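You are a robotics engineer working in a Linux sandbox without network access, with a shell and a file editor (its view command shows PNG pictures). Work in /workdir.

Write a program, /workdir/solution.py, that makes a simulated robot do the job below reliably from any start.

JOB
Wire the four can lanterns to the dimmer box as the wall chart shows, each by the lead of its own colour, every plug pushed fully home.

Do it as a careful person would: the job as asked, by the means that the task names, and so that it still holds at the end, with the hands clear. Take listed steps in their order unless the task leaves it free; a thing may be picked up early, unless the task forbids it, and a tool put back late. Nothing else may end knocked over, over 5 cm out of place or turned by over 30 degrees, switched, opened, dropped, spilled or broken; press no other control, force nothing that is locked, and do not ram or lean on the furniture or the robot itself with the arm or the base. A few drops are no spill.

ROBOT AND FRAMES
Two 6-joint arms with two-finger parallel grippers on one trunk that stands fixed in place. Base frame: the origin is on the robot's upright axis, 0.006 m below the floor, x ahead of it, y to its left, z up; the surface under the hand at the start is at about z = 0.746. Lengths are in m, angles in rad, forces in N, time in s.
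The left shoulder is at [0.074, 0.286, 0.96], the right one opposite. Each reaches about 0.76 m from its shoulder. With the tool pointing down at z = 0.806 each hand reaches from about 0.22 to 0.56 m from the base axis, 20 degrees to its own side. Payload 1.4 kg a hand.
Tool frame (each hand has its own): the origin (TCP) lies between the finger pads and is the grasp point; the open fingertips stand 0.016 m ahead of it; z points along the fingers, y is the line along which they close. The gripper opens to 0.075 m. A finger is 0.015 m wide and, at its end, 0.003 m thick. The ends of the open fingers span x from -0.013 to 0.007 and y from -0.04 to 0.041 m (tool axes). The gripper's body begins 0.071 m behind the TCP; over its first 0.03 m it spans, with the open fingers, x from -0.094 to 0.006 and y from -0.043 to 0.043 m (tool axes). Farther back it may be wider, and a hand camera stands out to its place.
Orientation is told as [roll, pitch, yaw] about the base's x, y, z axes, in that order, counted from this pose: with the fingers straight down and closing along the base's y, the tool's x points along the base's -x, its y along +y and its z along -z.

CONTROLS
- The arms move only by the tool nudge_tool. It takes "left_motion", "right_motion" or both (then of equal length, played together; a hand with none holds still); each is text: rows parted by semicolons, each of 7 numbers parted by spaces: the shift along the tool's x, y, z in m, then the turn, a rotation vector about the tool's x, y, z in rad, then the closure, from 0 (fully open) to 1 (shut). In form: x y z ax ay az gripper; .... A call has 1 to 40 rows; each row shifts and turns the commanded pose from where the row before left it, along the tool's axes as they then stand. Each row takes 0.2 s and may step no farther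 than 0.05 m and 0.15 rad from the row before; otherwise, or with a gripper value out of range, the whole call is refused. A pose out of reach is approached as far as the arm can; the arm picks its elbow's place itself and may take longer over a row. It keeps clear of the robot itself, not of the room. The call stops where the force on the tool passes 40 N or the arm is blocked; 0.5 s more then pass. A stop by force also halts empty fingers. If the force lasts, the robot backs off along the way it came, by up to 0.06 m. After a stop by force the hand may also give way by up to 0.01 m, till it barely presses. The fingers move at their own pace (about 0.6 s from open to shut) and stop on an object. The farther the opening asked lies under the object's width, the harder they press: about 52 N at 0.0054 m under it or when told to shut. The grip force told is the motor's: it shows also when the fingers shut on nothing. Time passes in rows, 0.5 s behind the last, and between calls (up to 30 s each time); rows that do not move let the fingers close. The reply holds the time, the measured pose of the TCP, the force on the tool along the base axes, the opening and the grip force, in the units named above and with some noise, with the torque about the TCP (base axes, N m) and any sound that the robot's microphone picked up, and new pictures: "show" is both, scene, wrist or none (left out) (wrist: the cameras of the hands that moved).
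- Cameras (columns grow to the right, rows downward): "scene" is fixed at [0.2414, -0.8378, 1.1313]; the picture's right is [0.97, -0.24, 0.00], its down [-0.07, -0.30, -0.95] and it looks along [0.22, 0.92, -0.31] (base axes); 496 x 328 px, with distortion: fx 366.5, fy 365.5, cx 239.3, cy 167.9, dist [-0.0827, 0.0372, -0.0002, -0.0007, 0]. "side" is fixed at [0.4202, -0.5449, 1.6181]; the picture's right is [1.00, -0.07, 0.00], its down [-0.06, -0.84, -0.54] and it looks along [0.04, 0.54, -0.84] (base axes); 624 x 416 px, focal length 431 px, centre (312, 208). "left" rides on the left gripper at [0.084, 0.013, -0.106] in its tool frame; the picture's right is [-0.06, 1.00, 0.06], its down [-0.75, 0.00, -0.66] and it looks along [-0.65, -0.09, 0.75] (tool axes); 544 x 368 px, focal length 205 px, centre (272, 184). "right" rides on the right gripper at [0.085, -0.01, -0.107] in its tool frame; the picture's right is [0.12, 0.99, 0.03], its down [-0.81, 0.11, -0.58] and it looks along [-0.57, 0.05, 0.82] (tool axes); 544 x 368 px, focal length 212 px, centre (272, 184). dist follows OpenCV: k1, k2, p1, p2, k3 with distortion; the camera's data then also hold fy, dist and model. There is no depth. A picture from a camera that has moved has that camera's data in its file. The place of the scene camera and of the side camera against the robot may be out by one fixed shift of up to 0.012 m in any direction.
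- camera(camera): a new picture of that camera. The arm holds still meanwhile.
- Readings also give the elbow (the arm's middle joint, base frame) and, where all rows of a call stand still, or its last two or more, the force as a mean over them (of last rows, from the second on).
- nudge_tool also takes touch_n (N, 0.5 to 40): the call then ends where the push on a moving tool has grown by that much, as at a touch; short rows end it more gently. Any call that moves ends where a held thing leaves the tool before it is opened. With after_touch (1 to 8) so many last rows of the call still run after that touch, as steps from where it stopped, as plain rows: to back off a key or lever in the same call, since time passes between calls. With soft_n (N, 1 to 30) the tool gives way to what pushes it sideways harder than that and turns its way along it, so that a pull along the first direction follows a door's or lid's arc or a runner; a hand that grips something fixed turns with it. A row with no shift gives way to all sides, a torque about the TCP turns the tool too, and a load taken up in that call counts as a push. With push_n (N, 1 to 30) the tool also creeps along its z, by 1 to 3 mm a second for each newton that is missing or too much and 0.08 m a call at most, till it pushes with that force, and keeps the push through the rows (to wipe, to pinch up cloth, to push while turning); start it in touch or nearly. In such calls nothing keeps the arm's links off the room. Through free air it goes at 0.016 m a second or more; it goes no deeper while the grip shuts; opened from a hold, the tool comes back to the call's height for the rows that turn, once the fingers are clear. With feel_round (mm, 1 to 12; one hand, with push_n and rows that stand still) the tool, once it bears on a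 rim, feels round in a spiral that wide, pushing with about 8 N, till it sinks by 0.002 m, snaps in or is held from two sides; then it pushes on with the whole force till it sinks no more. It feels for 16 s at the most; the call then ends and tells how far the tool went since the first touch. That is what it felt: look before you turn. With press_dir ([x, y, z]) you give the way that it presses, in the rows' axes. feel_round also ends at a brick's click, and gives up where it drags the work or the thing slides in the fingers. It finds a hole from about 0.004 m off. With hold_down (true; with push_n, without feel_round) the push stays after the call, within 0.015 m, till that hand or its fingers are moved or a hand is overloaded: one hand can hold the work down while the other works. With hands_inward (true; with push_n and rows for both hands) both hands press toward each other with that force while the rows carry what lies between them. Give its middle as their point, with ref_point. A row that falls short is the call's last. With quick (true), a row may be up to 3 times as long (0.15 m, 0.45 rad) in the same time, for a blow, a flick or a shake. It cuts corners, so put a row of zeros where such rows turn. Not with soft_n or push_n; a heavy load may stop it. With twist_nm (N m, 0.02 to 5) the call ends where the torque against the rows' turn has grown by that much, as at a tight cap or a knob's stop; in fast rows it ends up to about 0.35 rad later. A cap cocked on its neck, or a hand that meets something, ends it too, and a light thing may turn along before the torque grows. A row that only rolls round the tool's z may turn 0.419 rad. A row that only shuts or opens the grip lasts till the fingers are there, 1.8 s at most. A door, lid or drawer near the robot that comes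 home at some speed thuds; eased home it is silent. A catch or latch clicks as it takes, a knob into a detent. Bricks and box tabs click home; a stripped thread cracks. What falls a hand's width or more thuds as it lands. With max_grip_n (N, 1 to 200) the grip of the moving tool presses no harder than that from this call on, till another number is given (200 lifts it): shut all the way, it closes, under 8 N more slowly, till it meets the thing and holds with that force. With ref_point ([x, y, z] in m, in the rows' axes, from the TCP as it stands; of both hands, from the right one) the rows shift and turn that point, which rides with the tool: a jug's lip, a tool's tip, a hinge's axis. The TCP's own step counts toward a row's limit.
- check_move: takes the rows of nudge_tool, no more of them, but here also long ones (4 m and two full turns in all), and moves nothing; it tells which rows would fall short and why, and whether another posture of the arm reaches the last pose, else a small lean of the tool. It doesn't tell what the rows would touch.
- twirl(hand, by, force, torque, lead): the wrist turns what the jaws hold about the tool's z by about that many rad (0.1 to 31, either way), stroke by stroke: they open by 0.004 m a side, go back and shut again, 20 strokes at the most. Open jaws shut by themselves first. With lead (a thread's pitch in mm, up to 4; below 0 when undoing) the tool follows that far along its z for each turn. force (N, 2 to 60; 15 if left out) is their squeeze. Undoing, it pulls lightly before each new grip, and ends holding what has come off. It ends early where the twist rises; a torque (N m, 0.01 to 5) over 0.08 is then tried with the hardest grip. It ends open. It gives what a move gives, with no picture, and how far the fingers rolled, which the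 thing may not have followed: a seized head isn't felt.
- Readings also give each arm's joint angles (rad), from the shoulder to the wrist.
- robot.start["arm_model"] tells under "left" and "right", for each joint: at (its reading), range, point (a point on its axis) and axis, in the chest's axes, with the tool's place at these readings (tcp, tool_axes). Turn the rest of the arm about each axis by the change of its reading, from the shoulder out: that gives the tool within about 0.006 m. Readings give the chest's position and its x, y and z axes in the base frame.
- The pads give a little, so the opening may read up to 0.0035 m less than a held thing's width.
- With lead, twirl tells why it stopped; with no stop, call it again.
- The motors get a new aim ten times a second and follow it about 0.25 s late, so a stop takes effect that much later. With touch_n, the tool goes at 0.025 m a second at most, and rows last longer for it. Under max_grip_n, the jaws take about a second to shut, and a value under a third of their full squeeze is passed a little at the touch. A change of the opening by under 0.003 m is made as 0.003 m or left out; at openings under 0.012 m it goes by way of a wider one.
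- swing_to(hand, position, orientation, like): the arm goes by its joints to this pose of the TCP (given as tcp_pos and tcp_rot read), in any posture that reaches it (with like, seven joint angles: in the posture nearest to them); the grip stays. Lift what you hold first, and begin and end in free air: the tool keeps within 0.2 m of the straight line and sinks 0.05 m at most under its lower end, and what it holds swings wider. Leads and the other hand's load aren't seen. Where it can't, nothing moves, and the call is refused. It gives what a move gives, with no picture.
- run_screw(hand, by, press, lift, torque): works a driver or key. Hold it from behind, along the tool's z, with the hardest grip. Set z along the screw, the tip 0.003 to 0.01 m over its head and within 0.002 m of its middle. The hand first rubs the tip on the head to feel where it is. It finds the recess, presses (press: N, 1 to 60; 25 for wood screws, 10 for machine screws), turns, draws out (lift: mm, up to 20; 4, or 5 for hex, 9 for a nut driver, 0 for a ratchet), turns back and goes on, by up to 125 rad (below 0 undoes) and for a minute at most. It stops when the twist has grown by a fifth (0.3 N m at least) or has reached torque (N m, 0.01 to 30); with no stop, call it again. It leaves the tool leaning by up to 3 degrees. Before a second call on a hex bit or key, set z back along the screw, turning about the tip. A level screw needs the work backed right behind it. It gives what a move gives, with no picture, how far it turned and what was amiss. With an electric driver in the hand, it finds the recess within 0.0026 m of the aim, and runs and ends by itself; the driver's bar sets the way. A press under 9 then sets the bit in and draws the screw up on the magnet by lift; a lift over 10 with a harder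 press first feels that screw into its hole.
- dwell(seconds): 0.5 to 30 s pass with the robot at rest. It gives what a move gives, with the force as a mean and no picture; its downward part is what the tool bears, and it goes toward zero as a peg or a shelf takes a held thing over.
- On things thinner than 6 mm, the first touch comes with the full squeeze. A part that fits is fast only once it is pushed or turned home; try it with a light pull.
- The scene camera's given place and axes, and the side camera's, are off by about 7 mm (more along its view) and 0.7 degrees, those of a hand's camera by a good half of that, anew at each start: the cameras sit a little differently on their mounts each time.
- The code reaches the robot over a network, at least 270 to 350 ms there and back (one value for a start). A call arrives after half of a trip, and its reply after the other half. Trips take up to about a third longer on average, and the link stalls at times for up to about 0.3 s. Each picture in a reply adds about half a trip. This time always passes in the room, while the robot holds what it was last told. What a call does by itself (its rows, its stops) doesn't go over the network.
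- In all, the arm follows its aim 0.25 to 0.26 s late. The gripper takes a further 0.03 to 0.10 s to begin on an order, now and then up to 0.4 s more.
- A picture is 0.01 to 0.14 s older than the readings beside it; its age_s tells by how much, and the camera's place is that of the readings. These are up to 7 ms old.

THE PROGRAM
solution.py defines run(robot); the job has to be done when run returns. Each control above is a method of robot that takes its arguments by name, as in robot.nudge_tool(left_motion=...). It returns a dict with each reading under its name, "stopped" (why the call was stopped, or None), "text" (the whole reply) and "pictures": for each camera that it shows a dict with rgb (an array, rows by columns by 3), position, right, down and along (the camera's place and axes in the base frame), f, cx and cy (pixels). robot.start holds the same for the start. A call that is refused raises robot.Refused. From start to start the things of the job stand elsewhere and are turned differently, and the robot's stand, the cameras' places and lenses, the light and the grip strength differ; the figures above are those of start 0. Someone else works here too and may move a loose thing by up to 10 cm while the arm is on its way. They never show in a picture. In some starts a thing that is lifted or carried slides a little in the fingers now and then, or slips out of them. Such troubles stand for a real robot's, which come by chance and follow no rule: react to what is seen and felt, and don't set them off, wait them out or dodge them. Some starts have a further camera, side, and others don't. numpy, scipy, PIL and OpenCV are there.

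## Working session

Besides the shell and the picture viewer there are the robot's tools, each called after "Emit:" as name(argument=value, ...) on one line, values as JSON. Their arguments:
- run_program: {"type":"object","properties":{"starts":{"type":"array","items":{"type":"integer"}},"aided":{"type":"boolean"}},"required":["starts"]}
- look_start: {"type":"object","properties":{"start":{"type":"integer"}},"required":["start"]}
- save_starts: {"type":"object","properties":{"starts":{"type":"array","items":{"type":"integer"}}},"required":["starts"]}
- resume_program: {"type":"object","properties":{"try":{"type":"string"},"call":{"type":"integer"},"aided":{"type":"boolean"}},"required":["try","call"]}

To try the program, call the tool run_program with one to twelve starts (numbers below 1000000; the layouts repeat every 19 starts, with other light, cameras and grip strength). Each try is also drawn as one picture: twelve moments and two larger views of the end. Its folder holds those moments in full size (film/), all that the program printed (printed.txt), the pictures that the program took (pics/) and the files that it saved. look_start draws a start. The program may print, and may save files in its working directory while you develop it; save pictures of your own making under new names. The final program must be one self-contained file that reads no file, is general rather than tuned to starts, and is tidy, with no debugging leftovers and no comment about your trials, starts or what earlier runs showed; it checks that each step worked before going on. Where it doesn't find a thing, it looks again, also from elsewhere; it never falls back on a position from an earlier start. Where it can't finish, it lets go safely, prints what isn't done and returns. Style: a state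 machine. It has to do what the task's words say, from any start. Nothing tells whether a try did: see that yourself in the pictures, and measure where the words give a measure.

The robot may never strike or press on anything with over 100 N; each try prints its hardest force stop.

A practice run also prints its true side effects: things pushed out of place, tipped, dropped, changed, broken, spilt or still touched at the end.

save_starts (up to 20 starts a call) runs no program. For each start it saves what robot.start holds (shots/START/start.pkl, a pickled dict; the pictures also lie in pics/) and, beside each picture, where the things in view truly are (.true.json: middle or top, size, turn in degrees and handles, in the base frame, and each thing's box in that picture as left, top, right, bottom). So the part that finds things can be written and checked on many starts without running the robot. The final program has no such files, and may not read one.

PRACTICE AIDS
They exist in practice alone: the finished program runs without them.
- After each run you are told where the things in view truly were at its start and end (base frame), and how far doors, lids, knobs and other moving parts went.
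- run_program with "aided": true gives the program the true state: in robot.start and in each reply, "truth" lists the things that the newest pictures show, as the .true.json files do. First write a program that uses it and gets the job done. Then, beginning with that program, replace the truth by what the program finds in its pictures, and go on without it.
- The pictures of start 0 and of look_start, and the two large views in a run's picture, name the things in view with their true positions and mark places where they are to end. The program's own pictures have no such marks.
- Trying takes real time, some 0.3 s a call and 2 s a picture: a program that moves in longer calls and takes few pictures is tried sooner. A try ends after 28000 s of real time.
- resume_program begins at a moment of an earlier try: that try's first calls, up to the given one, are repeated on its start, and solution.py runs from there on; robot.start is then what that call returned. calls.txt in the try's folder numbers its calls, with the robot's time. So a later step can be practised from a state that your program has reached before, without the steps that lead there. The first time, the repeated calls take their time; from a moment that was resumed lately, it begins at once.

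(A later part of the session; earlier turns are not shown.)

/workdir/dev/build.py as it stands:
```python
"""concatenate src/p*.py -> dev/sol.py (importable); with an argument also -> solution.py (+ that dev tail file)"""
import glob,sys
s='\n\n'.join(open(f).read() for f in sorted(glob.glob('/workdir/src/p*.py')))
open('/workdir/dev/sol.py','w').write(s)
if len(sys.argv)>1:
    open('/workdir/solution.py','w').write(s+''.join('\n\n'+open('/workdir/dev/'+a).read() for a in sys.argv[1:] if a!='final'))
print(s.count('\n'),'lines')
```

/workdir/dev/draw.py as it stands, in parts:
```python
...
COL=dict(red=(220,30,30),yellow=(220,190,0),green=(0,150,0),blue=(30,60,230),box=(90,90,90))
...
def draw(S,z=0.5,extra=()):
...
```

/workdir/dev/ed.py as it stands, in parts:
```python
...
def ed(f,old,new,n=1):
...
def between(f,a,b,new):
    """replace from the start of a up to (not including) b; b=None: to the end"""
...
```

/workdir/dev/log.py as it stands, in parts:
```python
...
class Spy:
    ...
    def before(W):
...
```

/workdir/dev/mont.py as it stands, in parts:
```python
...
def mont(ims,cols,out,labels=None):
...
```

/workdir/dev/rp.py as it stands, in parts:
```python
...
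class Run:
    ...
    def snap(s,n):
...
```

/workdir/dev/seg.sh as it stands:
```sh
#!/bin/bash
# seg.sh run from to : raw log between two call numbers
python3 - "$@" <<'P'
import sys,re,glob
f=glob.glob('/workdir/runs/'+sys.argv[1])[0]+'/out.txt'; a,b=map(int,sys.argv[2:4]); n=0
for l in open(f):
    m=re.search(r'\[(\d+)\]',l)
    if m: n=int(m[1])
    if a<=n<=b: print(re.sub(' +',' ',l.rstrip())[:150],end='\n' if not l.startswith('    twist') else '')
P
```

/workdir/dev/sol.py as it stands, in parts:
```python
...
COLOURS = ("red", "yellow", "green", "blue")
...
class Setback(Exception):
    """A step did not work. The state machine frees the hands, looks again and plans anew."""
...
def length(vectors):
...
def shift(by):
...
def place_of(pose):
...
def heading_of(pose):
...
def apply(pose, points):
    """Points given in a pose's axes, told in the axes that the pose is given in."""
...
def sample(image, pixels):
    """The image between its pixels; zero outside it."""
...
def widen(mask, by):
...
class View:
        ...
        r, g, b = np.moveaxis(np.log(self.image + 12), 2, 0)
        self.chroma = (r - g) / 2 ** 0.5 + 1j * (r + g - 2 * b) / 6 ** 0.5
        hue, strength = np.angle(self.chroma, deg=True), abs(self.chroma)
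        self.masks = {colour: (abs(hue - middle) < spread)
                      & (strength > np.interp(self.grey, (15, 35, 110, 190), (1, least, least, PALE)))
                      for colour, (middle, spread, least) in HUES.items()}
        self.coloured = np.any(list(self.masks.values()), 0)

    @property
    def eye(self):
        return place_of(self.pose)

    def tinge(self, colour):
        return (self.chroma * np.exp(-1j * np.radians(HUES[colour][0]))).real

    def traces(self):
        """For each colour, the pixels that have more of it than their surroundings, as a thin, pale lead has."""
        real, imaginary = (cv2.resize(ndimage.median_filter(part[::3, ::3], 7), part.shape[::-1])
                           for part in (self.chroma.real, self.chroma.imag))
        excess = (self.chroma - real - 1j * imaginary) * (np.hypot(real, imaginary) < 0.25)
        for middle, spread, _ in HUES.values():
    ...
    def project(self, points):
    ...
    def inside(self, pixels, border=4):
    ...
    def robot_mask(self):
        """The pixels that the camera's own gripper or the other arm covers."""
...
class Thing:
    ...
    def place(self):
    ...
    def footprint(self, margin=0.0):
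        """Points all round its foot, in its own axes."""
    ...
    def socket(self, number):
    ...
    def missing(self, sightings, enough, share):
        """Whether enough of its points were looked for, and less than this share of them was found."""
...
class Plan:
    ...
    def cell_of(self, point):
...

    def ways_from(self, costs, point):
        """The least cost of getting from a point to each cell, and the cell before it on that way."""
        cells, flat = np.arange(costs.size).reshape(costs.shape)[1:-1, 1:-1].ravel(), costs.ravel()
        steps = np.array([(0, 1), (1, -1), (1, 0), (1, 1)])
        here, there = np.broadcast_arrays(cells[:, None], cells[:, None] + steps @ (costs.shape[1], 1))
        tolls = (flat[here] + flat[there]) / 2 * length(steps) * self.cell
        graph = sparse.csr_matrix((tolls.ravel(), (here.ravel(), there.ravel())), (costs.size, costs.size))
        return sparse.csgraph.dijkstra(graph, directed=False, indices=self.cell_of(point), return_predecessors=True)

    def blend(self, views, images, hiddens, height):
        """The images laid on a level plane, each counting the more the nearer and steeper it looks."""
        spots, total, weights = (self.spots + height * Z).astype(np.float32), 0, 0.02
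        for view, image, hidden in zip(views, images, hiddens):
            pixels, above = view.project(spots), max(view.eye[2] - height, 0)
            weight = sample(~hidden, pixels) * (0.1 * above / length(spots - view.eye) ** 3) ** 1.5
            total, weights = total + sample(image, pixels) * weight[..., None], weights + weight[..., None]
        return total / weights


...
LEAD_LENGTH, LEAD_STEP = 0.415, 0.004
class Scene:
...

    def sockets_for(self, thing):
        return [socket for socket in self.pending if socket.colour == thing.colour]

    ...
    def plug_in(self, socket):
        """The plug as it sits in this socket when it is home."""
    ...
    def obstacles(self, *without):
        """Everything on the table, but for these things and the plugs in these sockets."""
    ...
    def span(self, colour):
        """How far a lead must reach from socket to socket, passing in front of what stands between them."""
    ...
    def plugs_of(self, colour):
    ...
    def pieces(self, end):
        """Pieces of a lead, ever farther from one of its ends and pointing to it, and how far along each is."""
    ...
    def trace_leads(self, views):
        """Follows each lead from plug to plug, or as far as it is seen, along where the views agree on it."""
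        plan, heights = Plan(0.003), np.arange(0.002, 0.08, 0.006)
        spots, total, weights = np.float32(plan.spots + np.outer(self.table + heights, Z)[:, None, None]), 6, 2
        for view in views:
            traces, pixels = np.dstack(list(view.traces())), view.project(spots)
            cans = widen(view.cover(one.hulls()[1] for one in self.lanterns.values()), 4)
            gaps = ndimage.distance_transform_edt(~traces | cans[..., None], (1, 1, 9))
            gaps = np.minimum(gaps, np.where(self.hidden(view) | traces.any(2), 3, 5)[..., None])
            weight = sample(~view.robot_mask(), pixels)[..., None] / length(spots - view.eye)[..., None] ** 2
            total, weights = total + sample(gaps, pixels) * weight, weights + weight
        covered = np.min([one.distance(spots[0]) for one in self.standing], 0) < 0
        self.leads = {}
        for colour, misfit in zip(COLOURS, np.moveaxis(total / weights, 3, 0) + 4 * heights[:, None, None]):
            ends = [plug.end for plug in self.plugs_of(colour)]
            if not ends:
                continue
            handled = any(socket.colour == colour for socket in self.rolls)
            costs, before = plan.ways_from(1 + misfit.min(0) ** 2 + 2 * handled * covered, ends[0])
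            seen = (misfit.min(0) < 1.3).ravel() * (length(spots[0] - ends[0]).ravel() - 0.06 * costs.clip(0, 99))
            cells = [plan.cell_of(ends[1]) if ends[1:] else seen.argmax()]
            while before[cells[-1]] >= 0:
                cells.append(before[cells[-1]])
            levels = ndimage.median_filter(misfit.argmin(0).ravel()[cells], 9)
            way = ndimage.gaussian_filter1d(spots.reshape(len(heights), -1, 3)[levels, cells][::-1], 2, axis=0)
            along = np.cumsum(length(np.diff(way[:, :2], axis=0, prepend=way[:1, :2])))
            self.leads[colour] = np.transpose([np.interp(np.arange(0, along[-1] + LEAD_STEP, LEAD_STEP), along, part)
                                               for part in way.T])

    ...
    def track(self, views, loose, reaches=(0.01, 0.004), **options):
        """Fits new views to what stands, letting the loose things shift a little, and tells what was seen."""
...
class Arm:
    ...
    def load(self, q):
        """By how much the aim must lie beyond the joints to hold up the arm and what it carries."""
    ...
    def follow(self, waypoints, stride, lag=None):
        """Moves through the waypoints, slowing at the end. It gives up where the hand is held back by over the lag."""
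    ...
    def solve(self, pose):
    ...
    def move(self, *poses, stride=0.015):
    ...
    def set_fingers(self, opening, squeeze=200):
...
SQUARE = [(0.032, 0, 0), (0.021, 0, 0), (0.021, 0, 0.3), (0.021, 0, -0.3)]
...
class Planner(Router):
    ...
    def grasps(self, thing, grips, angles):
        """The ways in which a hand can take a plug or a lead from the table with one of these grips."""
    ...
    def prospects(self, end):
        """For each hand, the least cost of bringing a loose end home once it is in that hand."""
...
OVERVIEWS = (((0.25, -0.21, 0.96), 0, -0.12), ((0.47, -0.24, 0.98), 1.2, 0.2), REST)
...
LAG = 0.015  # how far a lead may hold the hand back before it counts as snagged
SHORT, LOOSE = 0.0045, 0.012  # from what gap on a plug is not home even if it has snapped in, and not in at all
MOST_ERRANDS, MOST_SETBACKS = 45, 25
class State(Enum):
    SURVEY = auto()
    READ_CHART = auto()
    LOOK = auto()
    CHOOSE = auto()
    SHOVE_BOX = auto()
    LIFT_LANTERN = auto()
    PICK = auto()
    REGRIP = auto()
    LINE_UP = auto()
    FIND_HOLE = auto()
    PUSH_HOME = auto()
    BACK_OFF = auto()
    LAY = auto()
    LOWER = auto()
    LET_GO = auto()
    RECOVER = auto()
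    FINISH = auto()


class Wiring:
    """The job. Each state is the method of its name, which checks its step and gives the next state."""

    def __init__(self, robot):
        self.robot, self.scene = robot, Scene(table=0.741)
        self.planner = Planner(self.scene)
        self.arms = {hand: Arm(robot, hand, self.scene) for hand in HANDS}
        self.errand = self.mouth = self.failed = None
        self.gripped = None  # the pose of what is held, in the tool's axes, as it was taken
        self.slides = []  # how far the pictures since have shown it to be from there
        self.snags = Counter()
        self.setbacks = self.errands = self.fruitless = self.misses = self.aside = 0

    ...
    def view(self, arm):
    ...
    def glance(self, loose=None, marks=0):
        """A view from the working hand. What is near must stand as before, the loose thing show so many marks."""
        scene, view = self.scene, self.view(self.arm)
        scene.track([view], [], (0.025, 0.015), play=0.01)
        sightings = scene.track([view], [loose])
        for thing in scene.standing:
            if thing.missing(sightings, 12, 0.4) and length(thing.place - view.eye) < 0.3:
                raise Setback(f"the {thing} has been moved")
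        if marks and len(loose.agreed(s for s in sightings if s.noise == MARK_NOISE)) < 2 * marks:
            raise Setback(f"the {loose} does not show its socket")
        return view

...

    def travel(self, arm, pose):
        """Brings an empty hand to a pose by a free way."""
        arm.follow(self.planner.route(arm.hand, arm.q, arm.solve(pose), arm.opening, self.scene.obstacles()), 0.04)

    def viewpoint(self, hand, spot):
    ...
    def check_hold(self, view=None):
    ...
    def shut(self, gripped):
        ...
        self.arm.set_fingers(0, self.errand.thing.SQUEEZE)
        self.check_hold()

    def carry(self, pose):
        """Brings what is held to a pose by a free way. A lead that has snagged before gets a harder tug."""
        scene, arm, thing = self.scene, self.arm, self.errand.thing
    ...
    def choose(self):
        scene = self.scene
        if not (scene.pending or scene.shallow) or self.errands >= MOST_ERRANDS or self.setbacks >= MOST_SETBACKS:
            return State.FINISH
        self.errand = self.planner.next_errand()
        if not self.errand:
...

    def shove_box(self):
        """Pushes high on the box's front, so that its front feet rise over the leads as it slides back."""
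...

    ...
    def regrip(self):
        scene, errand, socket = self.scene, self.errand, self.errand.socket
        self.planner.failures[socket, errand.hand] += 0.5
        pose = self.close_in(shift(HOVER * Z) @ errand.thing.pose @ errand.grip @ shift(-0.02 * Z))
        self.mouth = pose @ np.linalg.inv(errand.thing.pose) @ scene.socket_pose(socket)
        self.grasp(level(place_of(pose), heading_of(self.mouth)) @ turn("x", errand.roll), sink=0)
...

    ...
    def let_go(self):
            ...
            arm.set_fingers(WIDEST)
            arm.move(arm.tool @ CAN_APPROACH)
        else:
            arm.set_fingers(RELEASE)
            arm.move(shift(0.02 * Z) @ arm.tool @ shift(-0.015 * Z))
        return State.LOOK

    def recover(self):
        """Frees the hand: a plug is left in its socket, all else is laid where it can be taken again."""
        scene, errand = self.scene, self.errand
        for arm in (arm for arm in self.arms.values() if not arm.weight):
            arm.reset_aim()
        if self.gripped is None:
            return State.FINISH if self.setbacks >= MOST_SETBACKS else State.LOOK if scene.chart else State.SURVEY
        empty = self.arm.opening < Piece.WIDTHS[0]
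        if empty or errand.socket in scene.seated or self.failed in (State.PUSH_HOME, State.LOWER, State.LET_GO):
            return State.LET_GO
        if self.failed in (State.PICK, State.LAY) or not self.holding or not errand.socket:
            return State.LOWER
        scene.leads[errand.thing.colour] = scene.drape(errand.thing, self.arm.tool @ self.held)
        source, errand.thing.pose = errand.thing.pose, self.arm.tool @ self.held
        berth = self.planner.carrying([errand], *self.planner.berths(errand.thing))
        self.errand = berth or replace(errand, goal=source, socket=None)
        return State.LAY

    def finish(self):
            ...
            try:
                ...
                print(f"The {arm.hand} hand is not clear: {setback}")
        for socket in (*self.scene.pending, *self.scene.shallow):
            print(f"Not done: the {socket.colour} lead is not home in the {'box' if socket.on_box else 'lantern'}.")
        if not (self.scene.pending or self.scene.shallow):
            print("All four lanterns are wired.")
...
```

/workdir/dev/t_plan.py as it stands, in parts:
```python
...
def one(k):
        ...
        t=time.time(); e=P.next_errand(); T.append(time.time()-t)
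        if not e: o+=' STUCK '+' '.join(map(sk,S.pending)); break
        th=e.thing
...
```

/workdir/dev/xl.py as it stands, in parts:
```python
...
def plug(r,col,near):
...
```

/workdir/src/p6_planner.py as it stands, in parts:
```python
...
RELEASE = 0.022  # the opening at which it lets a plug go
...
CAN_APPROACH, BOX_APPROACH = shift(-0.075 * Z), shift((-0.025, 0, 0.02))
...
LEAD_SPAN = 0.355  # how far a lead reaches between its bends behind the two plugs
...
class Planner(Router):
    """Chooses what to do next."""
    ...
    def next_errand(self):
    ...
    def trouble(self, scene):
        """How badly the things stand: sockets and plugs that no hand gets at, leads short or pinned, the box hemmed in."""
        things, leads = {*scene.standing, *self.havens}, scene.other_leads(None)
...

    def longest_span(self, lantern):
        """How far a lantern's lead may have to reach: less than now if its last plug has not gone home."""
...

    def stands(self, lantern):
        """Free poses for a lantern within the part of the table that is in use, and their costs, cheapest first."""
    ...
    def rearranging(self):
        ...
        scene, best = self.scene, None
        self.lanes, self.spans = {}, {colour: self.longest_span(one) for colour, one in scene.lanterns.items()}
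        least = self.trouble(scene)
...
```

```bash
cd /workdir/dev && python3 - <<'P'
from ed import *
between('p6','    def longest_span(self, lantern):','    def stands(self, lantern):','''    def longest_span(self, colour):
        """How far a lead may have to reach: less than now if its last plug will not go home."""
        scene = self.scene
        done = not any(socket.colour == colour for socket in scene.undone)
        if self.balks[colour] > 1 and not done:
            return scene.span(colour) - 0.04
        return max(LEAD_SPAN * scene.scale, done * scene.span(colour))

''')
ed('p6','{colour: self.longest_span(one) for colour, one in scene.lanterns.items()}','{colour: self.longest_span(colour) for colour in scene.lanterns}')
ed('p6','"""How badly the things stand: sockets and plugs that no hand gets at, leads short or pinned, the box hemmed in."""','"""How badly things stand: sockets or plugs that no hand gets at, leads short or pinned, the box hemmed in."""')
ed('p4','''    def sockets_for(self, thing):''','''    @property
    def undone(self):
        return [*self.pending, *self.shallow]

    def sockets_for(self, thing):''')
ed('p7','if not (scene.pending or scene.shallow) or self.errands','if not scene.undone or self.errands')
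ed('p7','for socket in (*self.scene.pending, *self.scene.shallow):','for socket in self.scene.undone:')
ed('p7','if not (self.scene.pending or self.scene.shallow):','if not self.scene.undone:')
ed('p7','''    LET_GO = auto()
''','''    LET_GO = auto()
    UNHOOK = auto()
    WITHDRAW = auto()
''')
ed('p7','''        self.snags = Counter()
        self.setbacks = self.errands = self.fruitless = self.misses = self.aside = 0''','''        self.parting = None  # the tool's pose just clear of what it has let go
        self.snags, self.alarms = Counter(), Counter()
        self.setbacks = self.errands = self.fruitless = self.misses = self.aside = self.hooks = 0''')
ed('p7','''            if thing.missing(sightings, 12, 0.4) and length(thing.place - view.eye) < 0.3:
                raise Setback(f"the {thing} has been moved")''','''            near = length(thing.place - view.eye) < 0.3
            if near and thing.missing(sightings, 12, 0.4) and self.alarms[thing.whereabouts] < 2:
                self.alarms[thing.whereabouts] += 1
                raise Setback(f"the {thing} has been moved")''')
ed('p7','''    def travel(self, arm, pose):
        """Brings an empty hand to a pose by a free way."""
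        arm.follow(self.planner.route(arm.hand, arm.q, arm.solve(pose), arm.opening, self.scene.obstacles()), 0.04)
''','''    def travel(self, arm, pose, stride=0.04, lag=None):
        """Brings an empty hand to a pose by a free way."""
        route = self.planner.route(arm.hand, arm.q, arm.solve(pose), arm.opening, self.scene.obstacles())
        arm.follow(route, stride, lag)
''')
between('p7','        self.errand = self.planner.next_errand()','    def shove_box(self):','''        self.errand = errand = self.planner.next_errand()
        if not errand:
            self.fruitless += 1
            return State.LOOK if self.fruitless < 3 else State.FINISH
        self.errands += 1
        self.fruitless = self.misses = self.aside = self.hooks = 0
        if errand.thing in scene.standing:
            return State.SHOVE_BOX if errand.thing is scene.box else State.LIFT_LANTERN
        if errand.socket and errand.socket.mate in scene.seated:
            self.planner.balks[errand.socket.colour] += 1
        return State.REGRIP if errand.socket in scene.seated else State.PICK

''')
ed('p7','''        self.check_hold()
        return State.LAY
''','''        self.check_hold()
        self.planner.balks[lantern.colour] = 0
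        return State.LAY
''')
ed('p7','''        self.planner.failures[socket, errand.hand] += 0.5
''','''        self.planner.failures[socket, errand.hand] += 0.5
        self.planner.regrips[socket, errand.hand] += 1
''')
ed('p7','''            arm.move(arm.tool @ CAN_APPROACH)
        else:
            arm.set_fingers(RELEASE)
            arm.move(shift(0.02 * Z) @ arm.tool @ shift(-0.015 * Z))
        return State.LOOK
''','''            arm.move(arm.tool @ CAN_APPROACH)
            return State.LOOK
        arm.set_fingers(RELEASE)
        noosed, self.parting = arm.opening < RELEASE - 0.0012, drawn_back(arm.tool)
        arm.move(self.parting)
        return State.UNHOOK if noosed else State.WITHDRAW

    def unhook(self):
        """Sheds a lead that has wound round the fingers: they widen its noose, close, and slip out of it."""
        arm = self.arm
        self.hooks += 1
        if length(place_of(arm.tool - self.parting)) > LAG:
            self.travel(arm, self.parting)
        arm.set_fingers(RELEASE)
        arm.set_fingers(SLIM)
        arm.move(drawn_back(arm.tool), stride=0.005)
        return State.WITHDRAW

    def withdraw(self):
        """Takes the empty hand up slowly, feeling whether a lead comes with it."""
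        self.travel(self.arm, self.viewpoint(self.arm.hand, OVERVIEWS[0]), 0.014, LAG * max(self.hooks, 1))
        return State.LOOK
''')
ed('p7','''        if self.gripped is None:
            return State.FINISH if''','''        if self.failed is State.WITHDRAW and self.hooks < 3:
            return State.UNHOOK
        if self.gripped is None:
            return State.FINISH if''')
ed('p7','''class Wiring:
''','''def drawn_back(tool):
    return shift(0.02 * Z) @ tool @ shift(-0.015 * Z)


class Wiring:
''')
ed('p7','''SHORT, LOOSE =''','''SLIM = 0.007  # the least opening that does not pinch a lead
SHORT, LOOSE =''')
# ---- tracing
between('p4','    def ways_from(self, costs, point):','    def blend(self','''    def ways_from(self, tolls, point):
        """The least cost of getting from a point to each cell, and the cell before it on that way."""
        cells, flat = np.arange(tolls.size).reshape(tolls.shape)[1:-1, 1:-1].ravel(), tolls.ravel()
        steps = np.array([(0, 1), (1, -1), (1, 0), (1, 1)])
        here, there = np.broadcast_arrays(cells[:, None], cells[:, None] + steps @ (tolls.shape[1], 1))
        costs = (flat[here] + flat[there]) / 2 * length(steps) * self.cell
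        graph = sparse.csr_matrix((costs.ravel(), (here.ravel(), there.ravel())), (tolls.size, tolls.size))
        return sparse.csgraph.dijkstra(graph, directed=False, indices=self.cell_of(point), return_predecessors=True)

    def way(self, tolls, point, cell):
        """The cells along the cheapest way from a point to a cell."""
        (_, before), cells = self.ways_from(tolls, point), [cell]
        while before[cells[-1]] >= 0:
            cells.append(before[cells[-1]])
        return cells[::-1]

    def steps(self, cells):
        return np.diff(ndimage.gaussian_filter1d(self.spots.reshape(-1, 3)[cells], 3, axis=0, mode="nearest"), axis=0)

    def thread(self, tolls, seen, ends, least):
        """The cells along a lead. With one end, or if it would be too short, it goes by the farthest that is seen."""
        cells = self.way(tolls, ends[0], self.cell_of(ends[-1]))
        if length(self.steps(cells)).sum() > least:
            return cells
        gains = [length(self.spots - end).ravel() - 0.06 * self.ways_from(tolls, end)[0].clip(0, 99) for end in ends]
        farthest, loops = (seen.ravel() * sum(gains)).argmax(), []
        for first, second in itertools.permutations(ends, 2):
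            out, used = self.way(tolls, first, farthest), np.zeros(tolls.shape)
            used.flat[out] = 1
            loops.append(out + self.way(tolls + 4 * widen(used, 2), second, farthest)[-2::-1])
        return min(loops or [self.way(tolls, ends[0], farthest)],
                   key=lambda loop: (np.diff(self.steps(loop), axis=0) ** 2).sum())

''')
between('p4','            costs, before = plan.ways_from(1 + misfit','            along = np.cumsum(','''            tolls = 1 + misfit.min(0) ** 2 + 2 * handled * covered
            cells = plan.thread(tolls, misfit.min(0) < 1.3, ends, 0.8 * LEAD_LENGTH * self.scale)
            levels = ndimage.median_filter(misfit.argmin(0).ravel()[cells], 9)
            way = ndimage.gaussian_filter1d(spots.reshape(len(heights), -1, 3)[levels, cells], 2, axis=0)
''')
P
python3 build.py; cat t_look.py | head -30; python3 - <<'P'
import pickle
L=pickle.load(open('/tmp/lens.pkl','rb')); seen=set()
for l in L:
    if l[0]<.33 and (l[1],l[3],l[4]>0) not in seen: seen.add((l[1],l[3],l[4]>0)); print(f'{l[0]:.2f}',l[1][-3:],*l[2:],end=' | ')
P
```

```text
2266 lines
"""replay all LOOKs of runs with the current code: standing errors, gaps, plugs"""
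from bench import *
import time,sys
def one(name):
    R,L=looks(name); o=[]; rolls={}; unsure=0; T=0
    for n,m,ks,P,pl in L:
        S=R.snap(n)['scene']; rolls.update(S.rolls); S.rolls=dict(rolls); e0=bad(errs(S,P),8,6); V=[]; t=time.time(); msg=''
        for part in (ks[:6],ks[6:]):
            if not part: break
            V+=[R.view(k,S) for k in part]; sure=S.update(V); g=S.gaps(V); S.seated=[s for s in g if g[s]<.012]
            if sure and len(S.seated)==len(g): break
            if not e0 and len(V)==6: unsure+=1
        S.spot_plugs(V); T=max(T,time.time()-t); e=bad(errs(S,P))
        for s in g:
            there=any(c==s.colour and length(p-(S.plug_in(s).place-S.table*Z))<.012 for c,p,_ in pl)
            if there!=(g[s]<.012): msg+=f' GAP {s.colour[0]}{"LB"[s.on_box]} {g[s]*1000:.0f} true {there}'
        old=R.snap(m)['scene'].plugs
        for p in S.plugs:
            d=min([length((q-p.place)[:2]) for c,q,_ in pl if c==p.colour and q[2]<.025]+[9])
            if d>.007: msg+=f' FALSE {p.colour} {d*1000:.0f}'
            for q in old:
                if q.colour==p.colour and length(q.place-p.place)<.015 and abs(wrap(q.heading-p.heading))>1: msg+=f' FLIP {p.colour} {np.round(p.place[:2]*1000)} now {np.degrees(p.heading):.0f}'
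        for c,q,tl in pl:
            if q[2]<.028 and not any(p.colour==c and length((q-p.place)[:2])<.012 for p in S.plugs): msg+=f' unseen {c} {np.round(q*1000)}'
        if e or msg: o.append(f'{name[-3:]} {n} v{len(V)} [{e0}] -> [{e}]{msg}')
    return '\n'.join(o+[f'{name} {len(L)} looks, needlessly unsure {unsure}, max {T:.0f}s'])
if __name__=='__main__':
    for o in pmap(one,names(*sys.argv[1:])): print(o)
0.32 380 485 red 0 | 0.20 383 143 blue 1 | 0.33 383 593 blue 0 | 0.17 384 335 yellow 1 | 0.12 384 406 blue 1 | 0.19 384 664 yellow 0 | 0.27 385 341 red 1 | 0.32 394 266 blue 1 | 0.19 394 354 green 0 | 0.20 396 215 yellow 1 | 0.31 397 251 blue 1 | 0.16 397 335 green 0 | 0.23 398 488 green 0 | 0.24 570 321 blue 0 | 0.21 571 194 yellow 1 | 0.26 571 276 red 1 | 0.29 571 434 red 0 | 0.28 571 434 blue 1 | 0.24 571 526 yellow 0 | 0.20 573 142 blue 1 | 0.11 574 410 blue 1 | 0.29 577 165 blue 1 | 0.26 577 429 yellow 0 | 0.23 577 462 red 1 | 0.29 577 462 blue 0 | 0.20 578 429 green 0 | 0.18 582 249 green 0 | 0.30 582 601 blue 1 | 0.21 582 643 blue 0 | 0.21 588 623 yellow 1 | 0.16 588 623 green 0 | 0.06 588 623 blue 0 | 
```

```bash
cd /workdir/dev && cat > t_trace.py <<'P'
"""t_trace.py run:n:colour ... : new traces over an overview"""
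from rp import *
import sys,time
ims=[];N=[]
for a in sys.argv[1:]:
    r,n,c=a.split(':'); R=Run('05*_start'+r); n=int(n); S=R.snap(n)['scene']; c=[k for k in COLOURS if k[0]==c][0]
    m=max(k for k in R.N if k<n); V=[R.view(k,S) for k in sorted(R.M) if m<k<=n]; S.track(V,[])
    old=S.leads[c]; t=time.time(); S.trace_leads(V); t=time.time()-t; l=S.leads[c]
    v=min(V,key=lambda v:length(v.eye-l.mean(0))+3*(~v.inside(v.project(l))).mean()+sample(v.robot_mask(),v.project(l)).mean())
    p=v.project(l); lo=(np.nanmean(p,0)-(120,90)).clip(0,(304,188)).astype(int)
    im=cv2.resize(v.image.clip(0,255).astype(np.uint8)[lo[1]:lo[1]+180,lo[0]:lo[0]+240],None,fx=1.6,fy=1.6)
    for i,q in enumerate(p[::2]): cv2.circle(im,tuple(np.nan_to_num((q-lo)*1.6).astype(int).tolist()),1,(int(255*i*2/len(p)),0,int(255*i*2/len(p))),-1)
    ims.append(im[::-1,::-1]); N.append(f'{a} {len(old)*4}>{len(l)*4} {t:.0f}s')
mont(ims,4,'../view/a.png',N)
P
python3 t_trace.py 383:143:b 384:335:y 384:406:b 385:341:r 394:354:g 396:215:y 398:488:g 571:194:y 573:142:b 574:553:b 577:462:r 582:601:b
```

```text
(no output)
```

View /workdir/view/a.png

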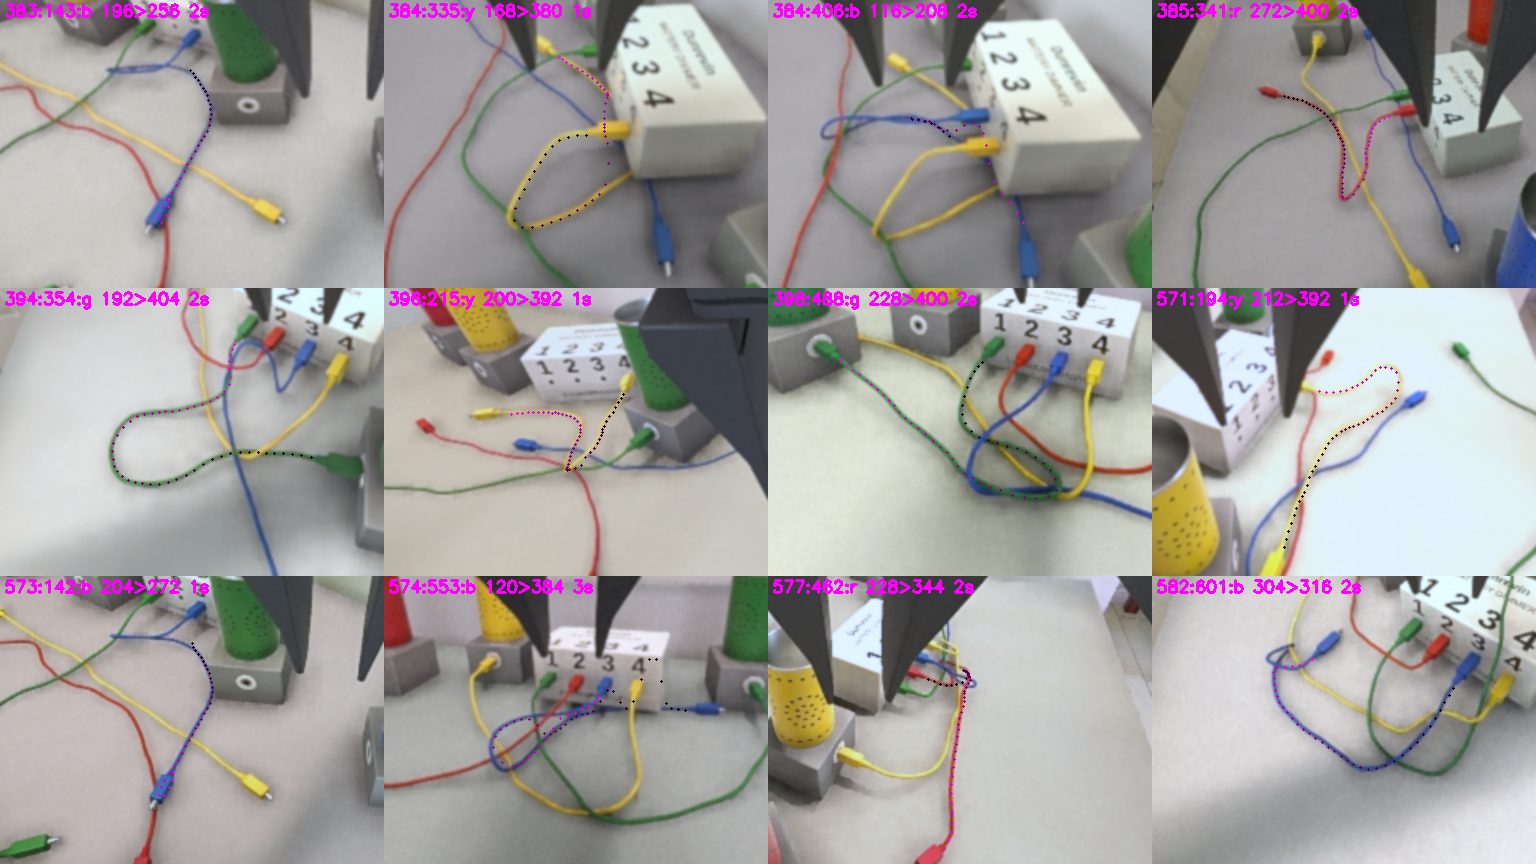

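```bash
cd /workdir/dev && python3 - <<'P'
from ed import *
ed('p4','''        gains = [length(self.spots - end).ravel() - 0.06 * self.ways_from(tolls, end)[0].clip(0, 99) for end in ends]
        farthest, loops = (seen.ravel() * sum(gains)).argmax(), []
''','''        far = np.array([length(self.spots - end).ravel() for end in ends])
        gains = far.sum(0) - 0.06 * sum(self.ways_from(tolls, end)[0].clip(0, 99) for end in ends)
        farthest, loops = (seen.ravel() * (far.min(0) > 0.045) * gains).argmax(), []
''')
ed('p4','ends = [plug.end for plug in self.plugs_of(colour)]','ends = [plug.end * (1, 1, 0) for plug in self.plugs_of(colour)]')
P
python3 build.py; sed -i 's/^mont(ims,4.*/print(N); mont(ims,4,"..\/view\/a.png",N)/' t_trace.py; python3 t_trace.py 383:143:b 384:335:y 384:406:b 385:341:r 394:354:g 396:215:y 398:488:g 571:194:y 573:142:b 574:553:b 577:462:r 582:601:b 383:489:b 383:593:g
cat > t_next.py <<'P'
"""t_next.py run:n ... : what the current planner would do at a snapshot"""
from rp import *
from draw import draw,COL
import sys,time
from multiprocessing import Pool
def one(a):
    r,n,*b=a.split(':'); R=Run('0[5-9]*_start'+r); D=R.snap(int(n)); S=D['scene']; P=Planner(S); P.failures=D['planner']['failures']; P.used=D['planner']['used']; n=int(n)
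    m=max(k for k in R.N if k<n); V=[R.view(k,S) for k in sorted(R.M) if m<k<=n]; S.track(V,[]); S.trace_leads(V)
    for c in b: P.balks[c]=2
    t=time.time(); e=P.next_errand(); t=time.time()-t
    if not e: return a+' none',draw(S)[40:]
    th=e.thing; g=S.plug_in(e.socket).pose if e.socket else e.goal
    return f'{a} {e.hand} {th} {np.round(th.place[:2]*1000)} -> {e.socket or np.round(place_of(g)[:2]*1000)} {np.degrees(heading_of(g)):.0f} cost {e.cost:.1f} {t:.0f}s',draw(S,extra=[(apply(g,th.footprint()),COL[th.colour]),(np.linspace(th.place,place_of(g),15),(0,0,0))])[40:]
o=Pool(2).map(one,sys.argv[1:]); [print(x[0]) for x in o]; mont([cv2.resize(x[1],(381,258)) for x in o],4,'../view/a.png',sys.argv[1:])
P
OMP_NUM_THREADS=1 python3 t_next.py 582:209 574:410 574:553 577:276 577:544:red 588:58 588:444 386:661
```

```text
2267 lines
['383:143:b 196>368 1s', '384:335:y 168>380 1s', '384:406:b 116>380 1s', '385:341:r 272>396 1s', '394:354:g 192>404 2s', '396:215:y 200>760 1s', '398:488:g 228>400 3s', '571:194:y 212>392 1s', '573:142:b 204>976 2s', '574:553:b 120>384 2s', '577:462:r 228>772 2s', '582:601:b 304>656 2s', '383:489:b 252>252 3s', '383:593:g 352>352 2s']
582:209 right green lantern [ 506. -273.] -> [ 551. -303.] 10 cost 6.5 1s
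574:410 right green lantern [ 613. -296.] -> [ 658. -296.] -1 cost 1.1 0s
574:553 right green lantern [ 613. -295.] -> [ 658. -295.] -1 cost 1.1 0s
577:276 right red plug [ 403. -403.] -> Socket(colour='red', on_box=True) -14 cost 2.7 1s
577:544:red left red lantern [549. 273.] -> [504. 243.] 47 cost 2.1 2s
588:58 right green lantern [ 637. -158.] -> [477. 142.] 67 cost 12.1 2s
588:444 left green lantern [485. 142.] -> [440. 142.] 60 cost 1.5 0s
386:661 right yellow piece [ 461. -159.] -> [ 340. -100.] -48 cost 2.6 0s
```

View /workdir/view/a.png

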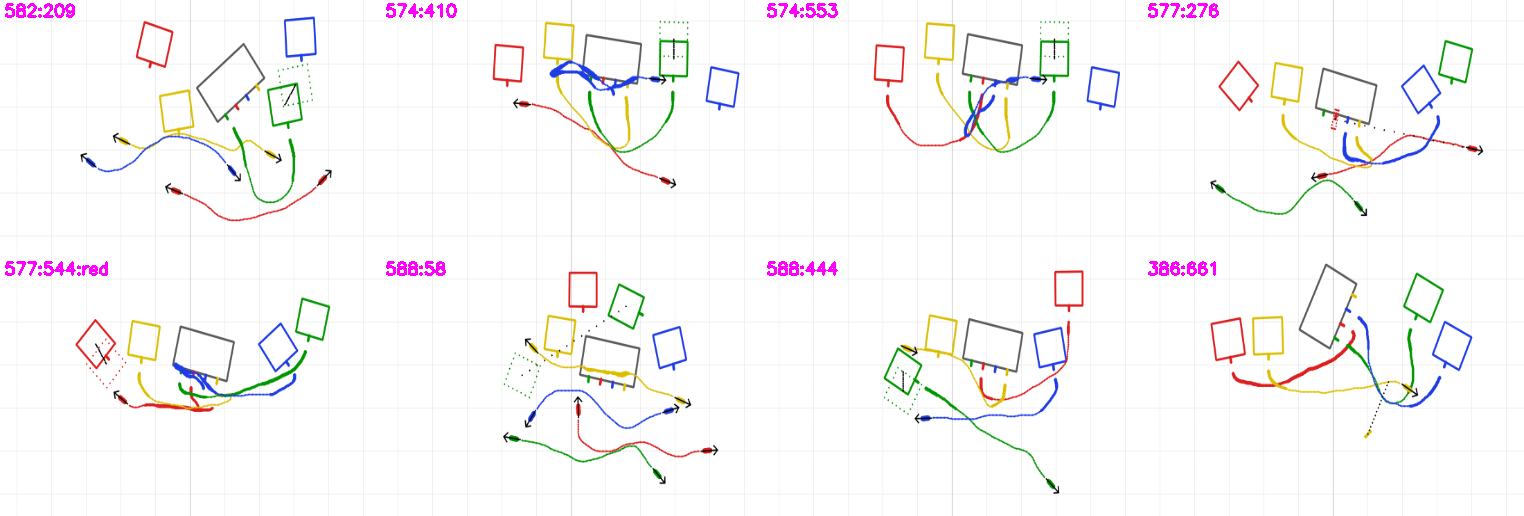

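```bash
cd /workdir/dev && python3 - <<'P'
from ed import *
between('p4','    def thread(self, tolls, seen, ends, least):','    def blend(self','''    def way_by(self, tolls, ends, cell):
        """The smoothest way from one end to a cell and, if there are two ends, on by another way to the second."""
        loops = []
        for first, second in itertools.permutations(ends, 2):
            out, used = self.way(tolls, first, cell), np.zeros(tolls.shape)
            used.flat[out] = 1
            loops.append(out + self.way(tolls + 4 * widen(used, 2), second, cell)[-2::-1])
        return min(loops or [self.way(tolls, ends[0], cell)],
                   key=lambda cells: (np.diff(self.steps(cells), axis=0) ** 2).sum())

    def thread(self, tolls, seen, ends, long):
        """The cells along a lead this long. If the way between its ends is shorter, it goes by the farthest seen."""
        direct = self.way(tolls, ends[0], self.cell_of(ends[-1]))
        if length(self.steps(direct)).sum() < 0.8 * long:
            far = np.array([length(self.spots - end).ravel() for end in ends])
            costs = sum(self.ways_from(tolls, end)[0].clip(0, 99) for end in ends)
            for doubt in np.array([0.06, 0.12, 0.18]) * len(ends):
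                gains = seen.ravel() * (far.min(0) > 0.045) * (far.sum(0) - doubt * costs)
                cells = self.way_by(tolls, ends, gains.argmax())
                if gains.max() > 0 and length(self.steps(cells)).sum() < 1.05 * long:
                    return cells
        return direct

''')
ed('p4','ends, 0.8 * LEAD_LENGTH * self.scale)','ends, LEAD_LENGTH * self.scale)')
P
python3 build.py; python3 t_trace.py 383:143:b 384:406:b 396:215:y 573:142:b 574:410:b 577:462:r 577:544:b 582:601:b 383:489:b 383:593:g 571:526:y 578:429:g
```

```text
2275 lines
['383:143:b 196>368 1s', '384:406:b 116>380 2s', '396:215:y 200>396 1s', '573:142:b 204>392 1s', '574:410:b 112>316 2s', '577:462:r 228>344 2s', '577:544:b 288>368 3s', '582:601:b 304>328 2s', '383:489:b 252>252 2s', '383:593:g 352>352 2s', '571:526:y 236>344 2s', '578:429:g 196>396 1s']
```

View /workdir/view/a.png

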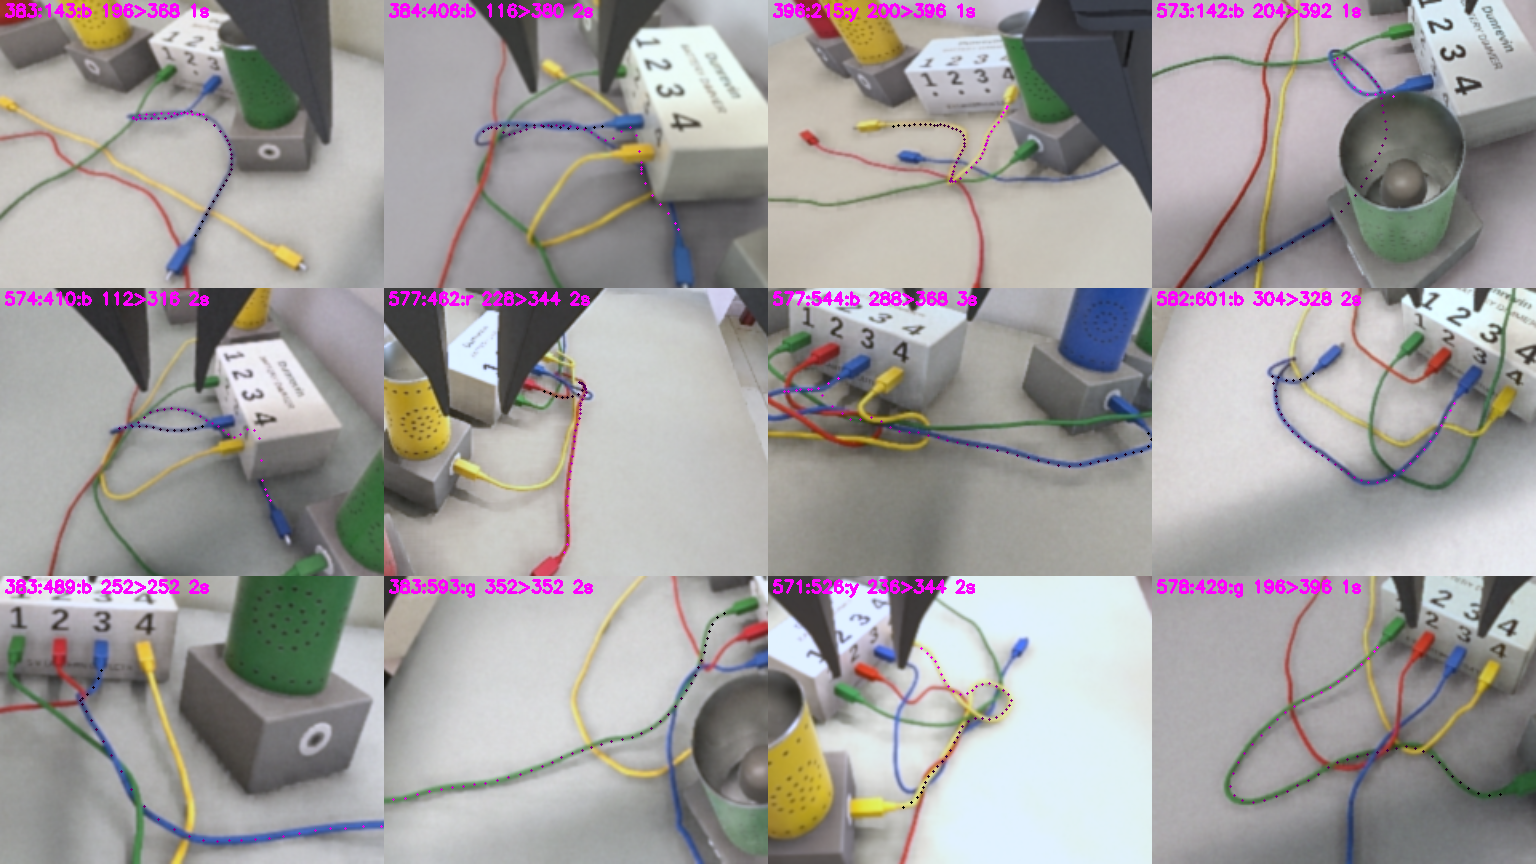

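```bash
cd /workdir/dev && python3 t_plan.py 2>&1 | cut -c1-260; bash seg.sh 051_start383 455 475 | tail -8; grep -E '^(592|595) ' ../runs/052_start588/calls.txt | cut -c1-100; grep -E '^(458|461) ' ../runs/051_start383/calls.txt | cut -c1-100; cat x1p.py build.py
```

```text
 0 gBr1.1 rLr0.9 (br1.3 19cm) rBr0.0 bLr0.7 [yel l 4cm 0] gLr0.6 yBr1.2s yLr0.4 (bl3.1 19cm) bBr0.5s  t 1/3
 1 [yel l 13cm 0] gBr1.0 yBl1.3s bBl1.4s (rl2.2 9cm) rLl0.9 yLl0.2 gLr2.3s (rr2.4 15cm) rBl0.5s (br1.7 26cm) bLr0.5s  t 1/5
 2 [yel l 4cm 0] [gre r 0cm -24] bLl1.0 yBl1.9 rLl3.2 (br2.3 16cm) bBl0.1 yLr0.5 rBl0.2 gLr0.7s <drag gl3.3> gBl0.9  t 4/9
 3 [gre r 2cm 0] gBr1.1 bBr1.2 yBr1.5s yLr0.3 rLr1.7 rBl0.4 bLr0.7s (gr4.0 14cm) gLr-0.0  t 1/3
 4 [yel r 10cm 0] [red l 2cm 0] [box r 7cm 0] gBr1.1 yBr1.3 yLr0.8s rBl1.3s bBr1.4s rLl0.9s (gr1.6 22cm) gLr0.6s (br1.9 19cm) bLr0.6s  t 1/4
 5 [gre r 5cm 48] [red l 13cm -48] [yel l 5cm 0] [blu r 3cm 0] [box l 4cm 0] yLr0.6 gBr1.1 yBr1.2 rBr1.2 bLr1.3s gLr1.9 (rl2.2 29cm) rLl1.0 <drag br2.7> <drag br1.6> bBr0.2  t 3/12
 6 [gre r 11cm -48] [red l 4cm 24] bBr1.2 yLr1.5t yBr0.9s bLr1.0s rLl1.5s rBl1.3 gBr0.8 (gr2.7 15cm) gLr0.3  t 4/7
 7 [red l 4cm -24] yLr1.4 bBr1.6 bLr1.6s <drag yr3.1> yBl-0.5 (rr1.9 12cm) rLl0.5 gBl1.1 (rr2.5 12cm) [gre r 19cm 0] gLl2.1 <drag rr2.5> rBl-0.1  t 3/14
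 8 [red l 3cm 24] gBr0.9 bBr1.2 yBr1.3 gLr2.9s (yr2.9 11cm) rBr1.1 yLr1.2 (rl1.6 5cm) rLr0.6 <drag br2.9> <drag bl2.7> bLr0.5  t 2/8
 9 [yel l 0cm 24] yLl0.7 gLr-0.2 gBr0.4 rBr1.0 rLr0.2 yBl0.3 bBr1.9s (br1.5 20cm) bLr0.4  t 1/3
10 [red l 4cm -24] bLr1.0 yLr1.0s yBl0.2 rBl0.9 (rl1.8 14cm) rLl0.6s gBl2.4 gLr1.3s <drag br2.8> bBr1.4  t 2/7
11 [yel l 2cm 24] bBl1.3s yLl1.3s [gre r 8cm 0] bLr0.4 gBl1.0 rLl1.0s rBl-0.2 yBr0.8s gLl0.5  t 1/3
12 [yel l 5cm 0] gBr1.1s (gr1.7 11cm) gLr0.4 yLr1.7 rBr2.4 [gre r 21cm -96] rLl1.5s (br1.9 26cm) bLr0.5 [yel l 13cm 24] (yr2.0 17cm) yBr1.1 bBr0.7s  t 6/24
13 yLr0.9 yBl0.3 bLr1.1 bBr0.2 gLl1.0s gBr0.4 rLr1.1s rBl0.3  t 0/1
14 gBr0.8 gLl0.3 bBr1.0 bLr3.2s rBr1.4s rLr1.9t yLr1.1s yBr0.4s  t 2/4
15 [blu r 0cm 24] yLl0.8 yBl0.9s bBr1.2 rBl1.2s rLr0.6 (gr2.0 6cm) gLl1.0s gBr1.3 (bl6.5 44cm) (bl2.7 15cm) bLr0.9  t 1/3
16 [gre r 3cm 0] bLr0.6s [gre r 4cm 0] gLl1.0 gBr0.5 rBl1.5s yBr1.7t rLl2.2s yLr0.9s  STUCK bB t 1/3
17 [gre r 7cm 48] gLr0.9 gBr0.2 yLr0.9 bBr1.0 rBr1.3 rLl1.5s yBr0.4 (br2.7 15cm) bLr0.4s  t 3/5
18 [red r 29cm 0] [gre r 27cm -96] [box r 8cm 0] rBr1.2 bBr1.5s rLl1.8 gBr1.5 yBr2.0s [yel l 3cm 0] yLr0.2 bLr0.3 (gr1.8 17cm) gLr0.2  t 2/8
[457] t1152 r1868 lower
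[458] t1159 r1886 let_go
[461] t1168 r1912 look
 ! 466 heard: thud
 gaps 6 gB 1.3 bB 1.1 yL 0.3 yB 1.2 rB 1.2 rL 1.2
 plugs 6 b of gb
 gaps 12 gB 0.7 bB 0.6 yL 0.1 yB 0.5 rB 0.8 rL 0.9
 plugs 12 of gb
592 1656.1 s nudge_tool
595 1661.1 s nudge_tool
458 1158.8 s nudge_tool
461 1168.5 s nudge_tool
SNAP='/workdir/runs/038_start191/snap_84.pkl'
"""concatenate src/p*.py -> dev/sol.py (importable); with an argument also -> solution.py (+ that dev tail file)"""
import glob,sys
s='\n\n'.join(open(f).read() for f in sorted(glob.glob('/workdir/src/p*.py')))
open('/workdir/dev/sol.py','w').write(s)
if len(sys.argv)>1:
    open('/workdir/solution.py','w').write(s+''.join('\n\n'+open('/workdir/dev/'+a).read() for a in sys.argv[1:] if a!='final'))
print(s.count('\n'),'lines')
```

```bash
cd /workdir/dev && python3 - <<'P'
from ed import *
ed('t_plan.py',"if not e: o+=' STUCK '+' '.join(map(sk,S.pending)); break","if not e: o+=' STUCK '+' '.join(map(sk,S.pending)); ims.append(draw(S)); pickle.dump(S,open('/tmp/stuck.pkl','wb')); break")
P
python3 t_plan.py 16 12; python3 - <<'P'
from sol import *
import pickle
S=pickle.load(open('/tmp/stuck.pkl','rb')); P=Planner(S); p=S.plugs[0]
print(p.place,np.degrees(p.heading),P.prospects(p),[(g.hand,round(g.cost,2)) for g in P.grasps(p,P.ANY_GRIPS,SQUARE)][:4])
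print([(round(a,2),[round(g.cost,1) for g in P.grasps(q,P.ANY_GRIPS,SQUARE[:2])[:1]]) for q,a in S.pieces(p)])
P
```

```text
16 [gre r 3cm 0] bLr0.6s [gre r 4cm 0] gLl1.0 gBr0.5 rBl1.5s yBr1.7t rLl2.2s yLr0.9s  STUCK bB t 1/3
12 [yel l 5cm 0] gBr1.1s (gr1.7 11cm) gLr0.4 yLr1.7 rBr2.4 [gre r 21cm -96] rLl1.5s (br1.9 26cm) bLr0.5 [yel l 13cm 24] (yr2.0 17cm) yBr1.1 bBr0.7s  t 6/24
[0.51561368 0.10675144 0.75013927] 107.6162596829807 [np.float64(0.2313865045286554), np.float64(0.13893178659141292)] []
[(0.02, []), (0.03, []), (0.04, []), (0.06, []), (0.07, []), (0.08, []), (0.09, []), (0.1, []), (0.12, []), (0.13, []), (0.14, []), (0.15, []), (0.16, []), (0.18, []), (0.19, []), (0.2, []), (0.21, []), (0.22, []), (0.24, []), (0.25, []), (0.26, []), (0.27, []), (0.28, []), (0.3, []), (0.31, [])]
```

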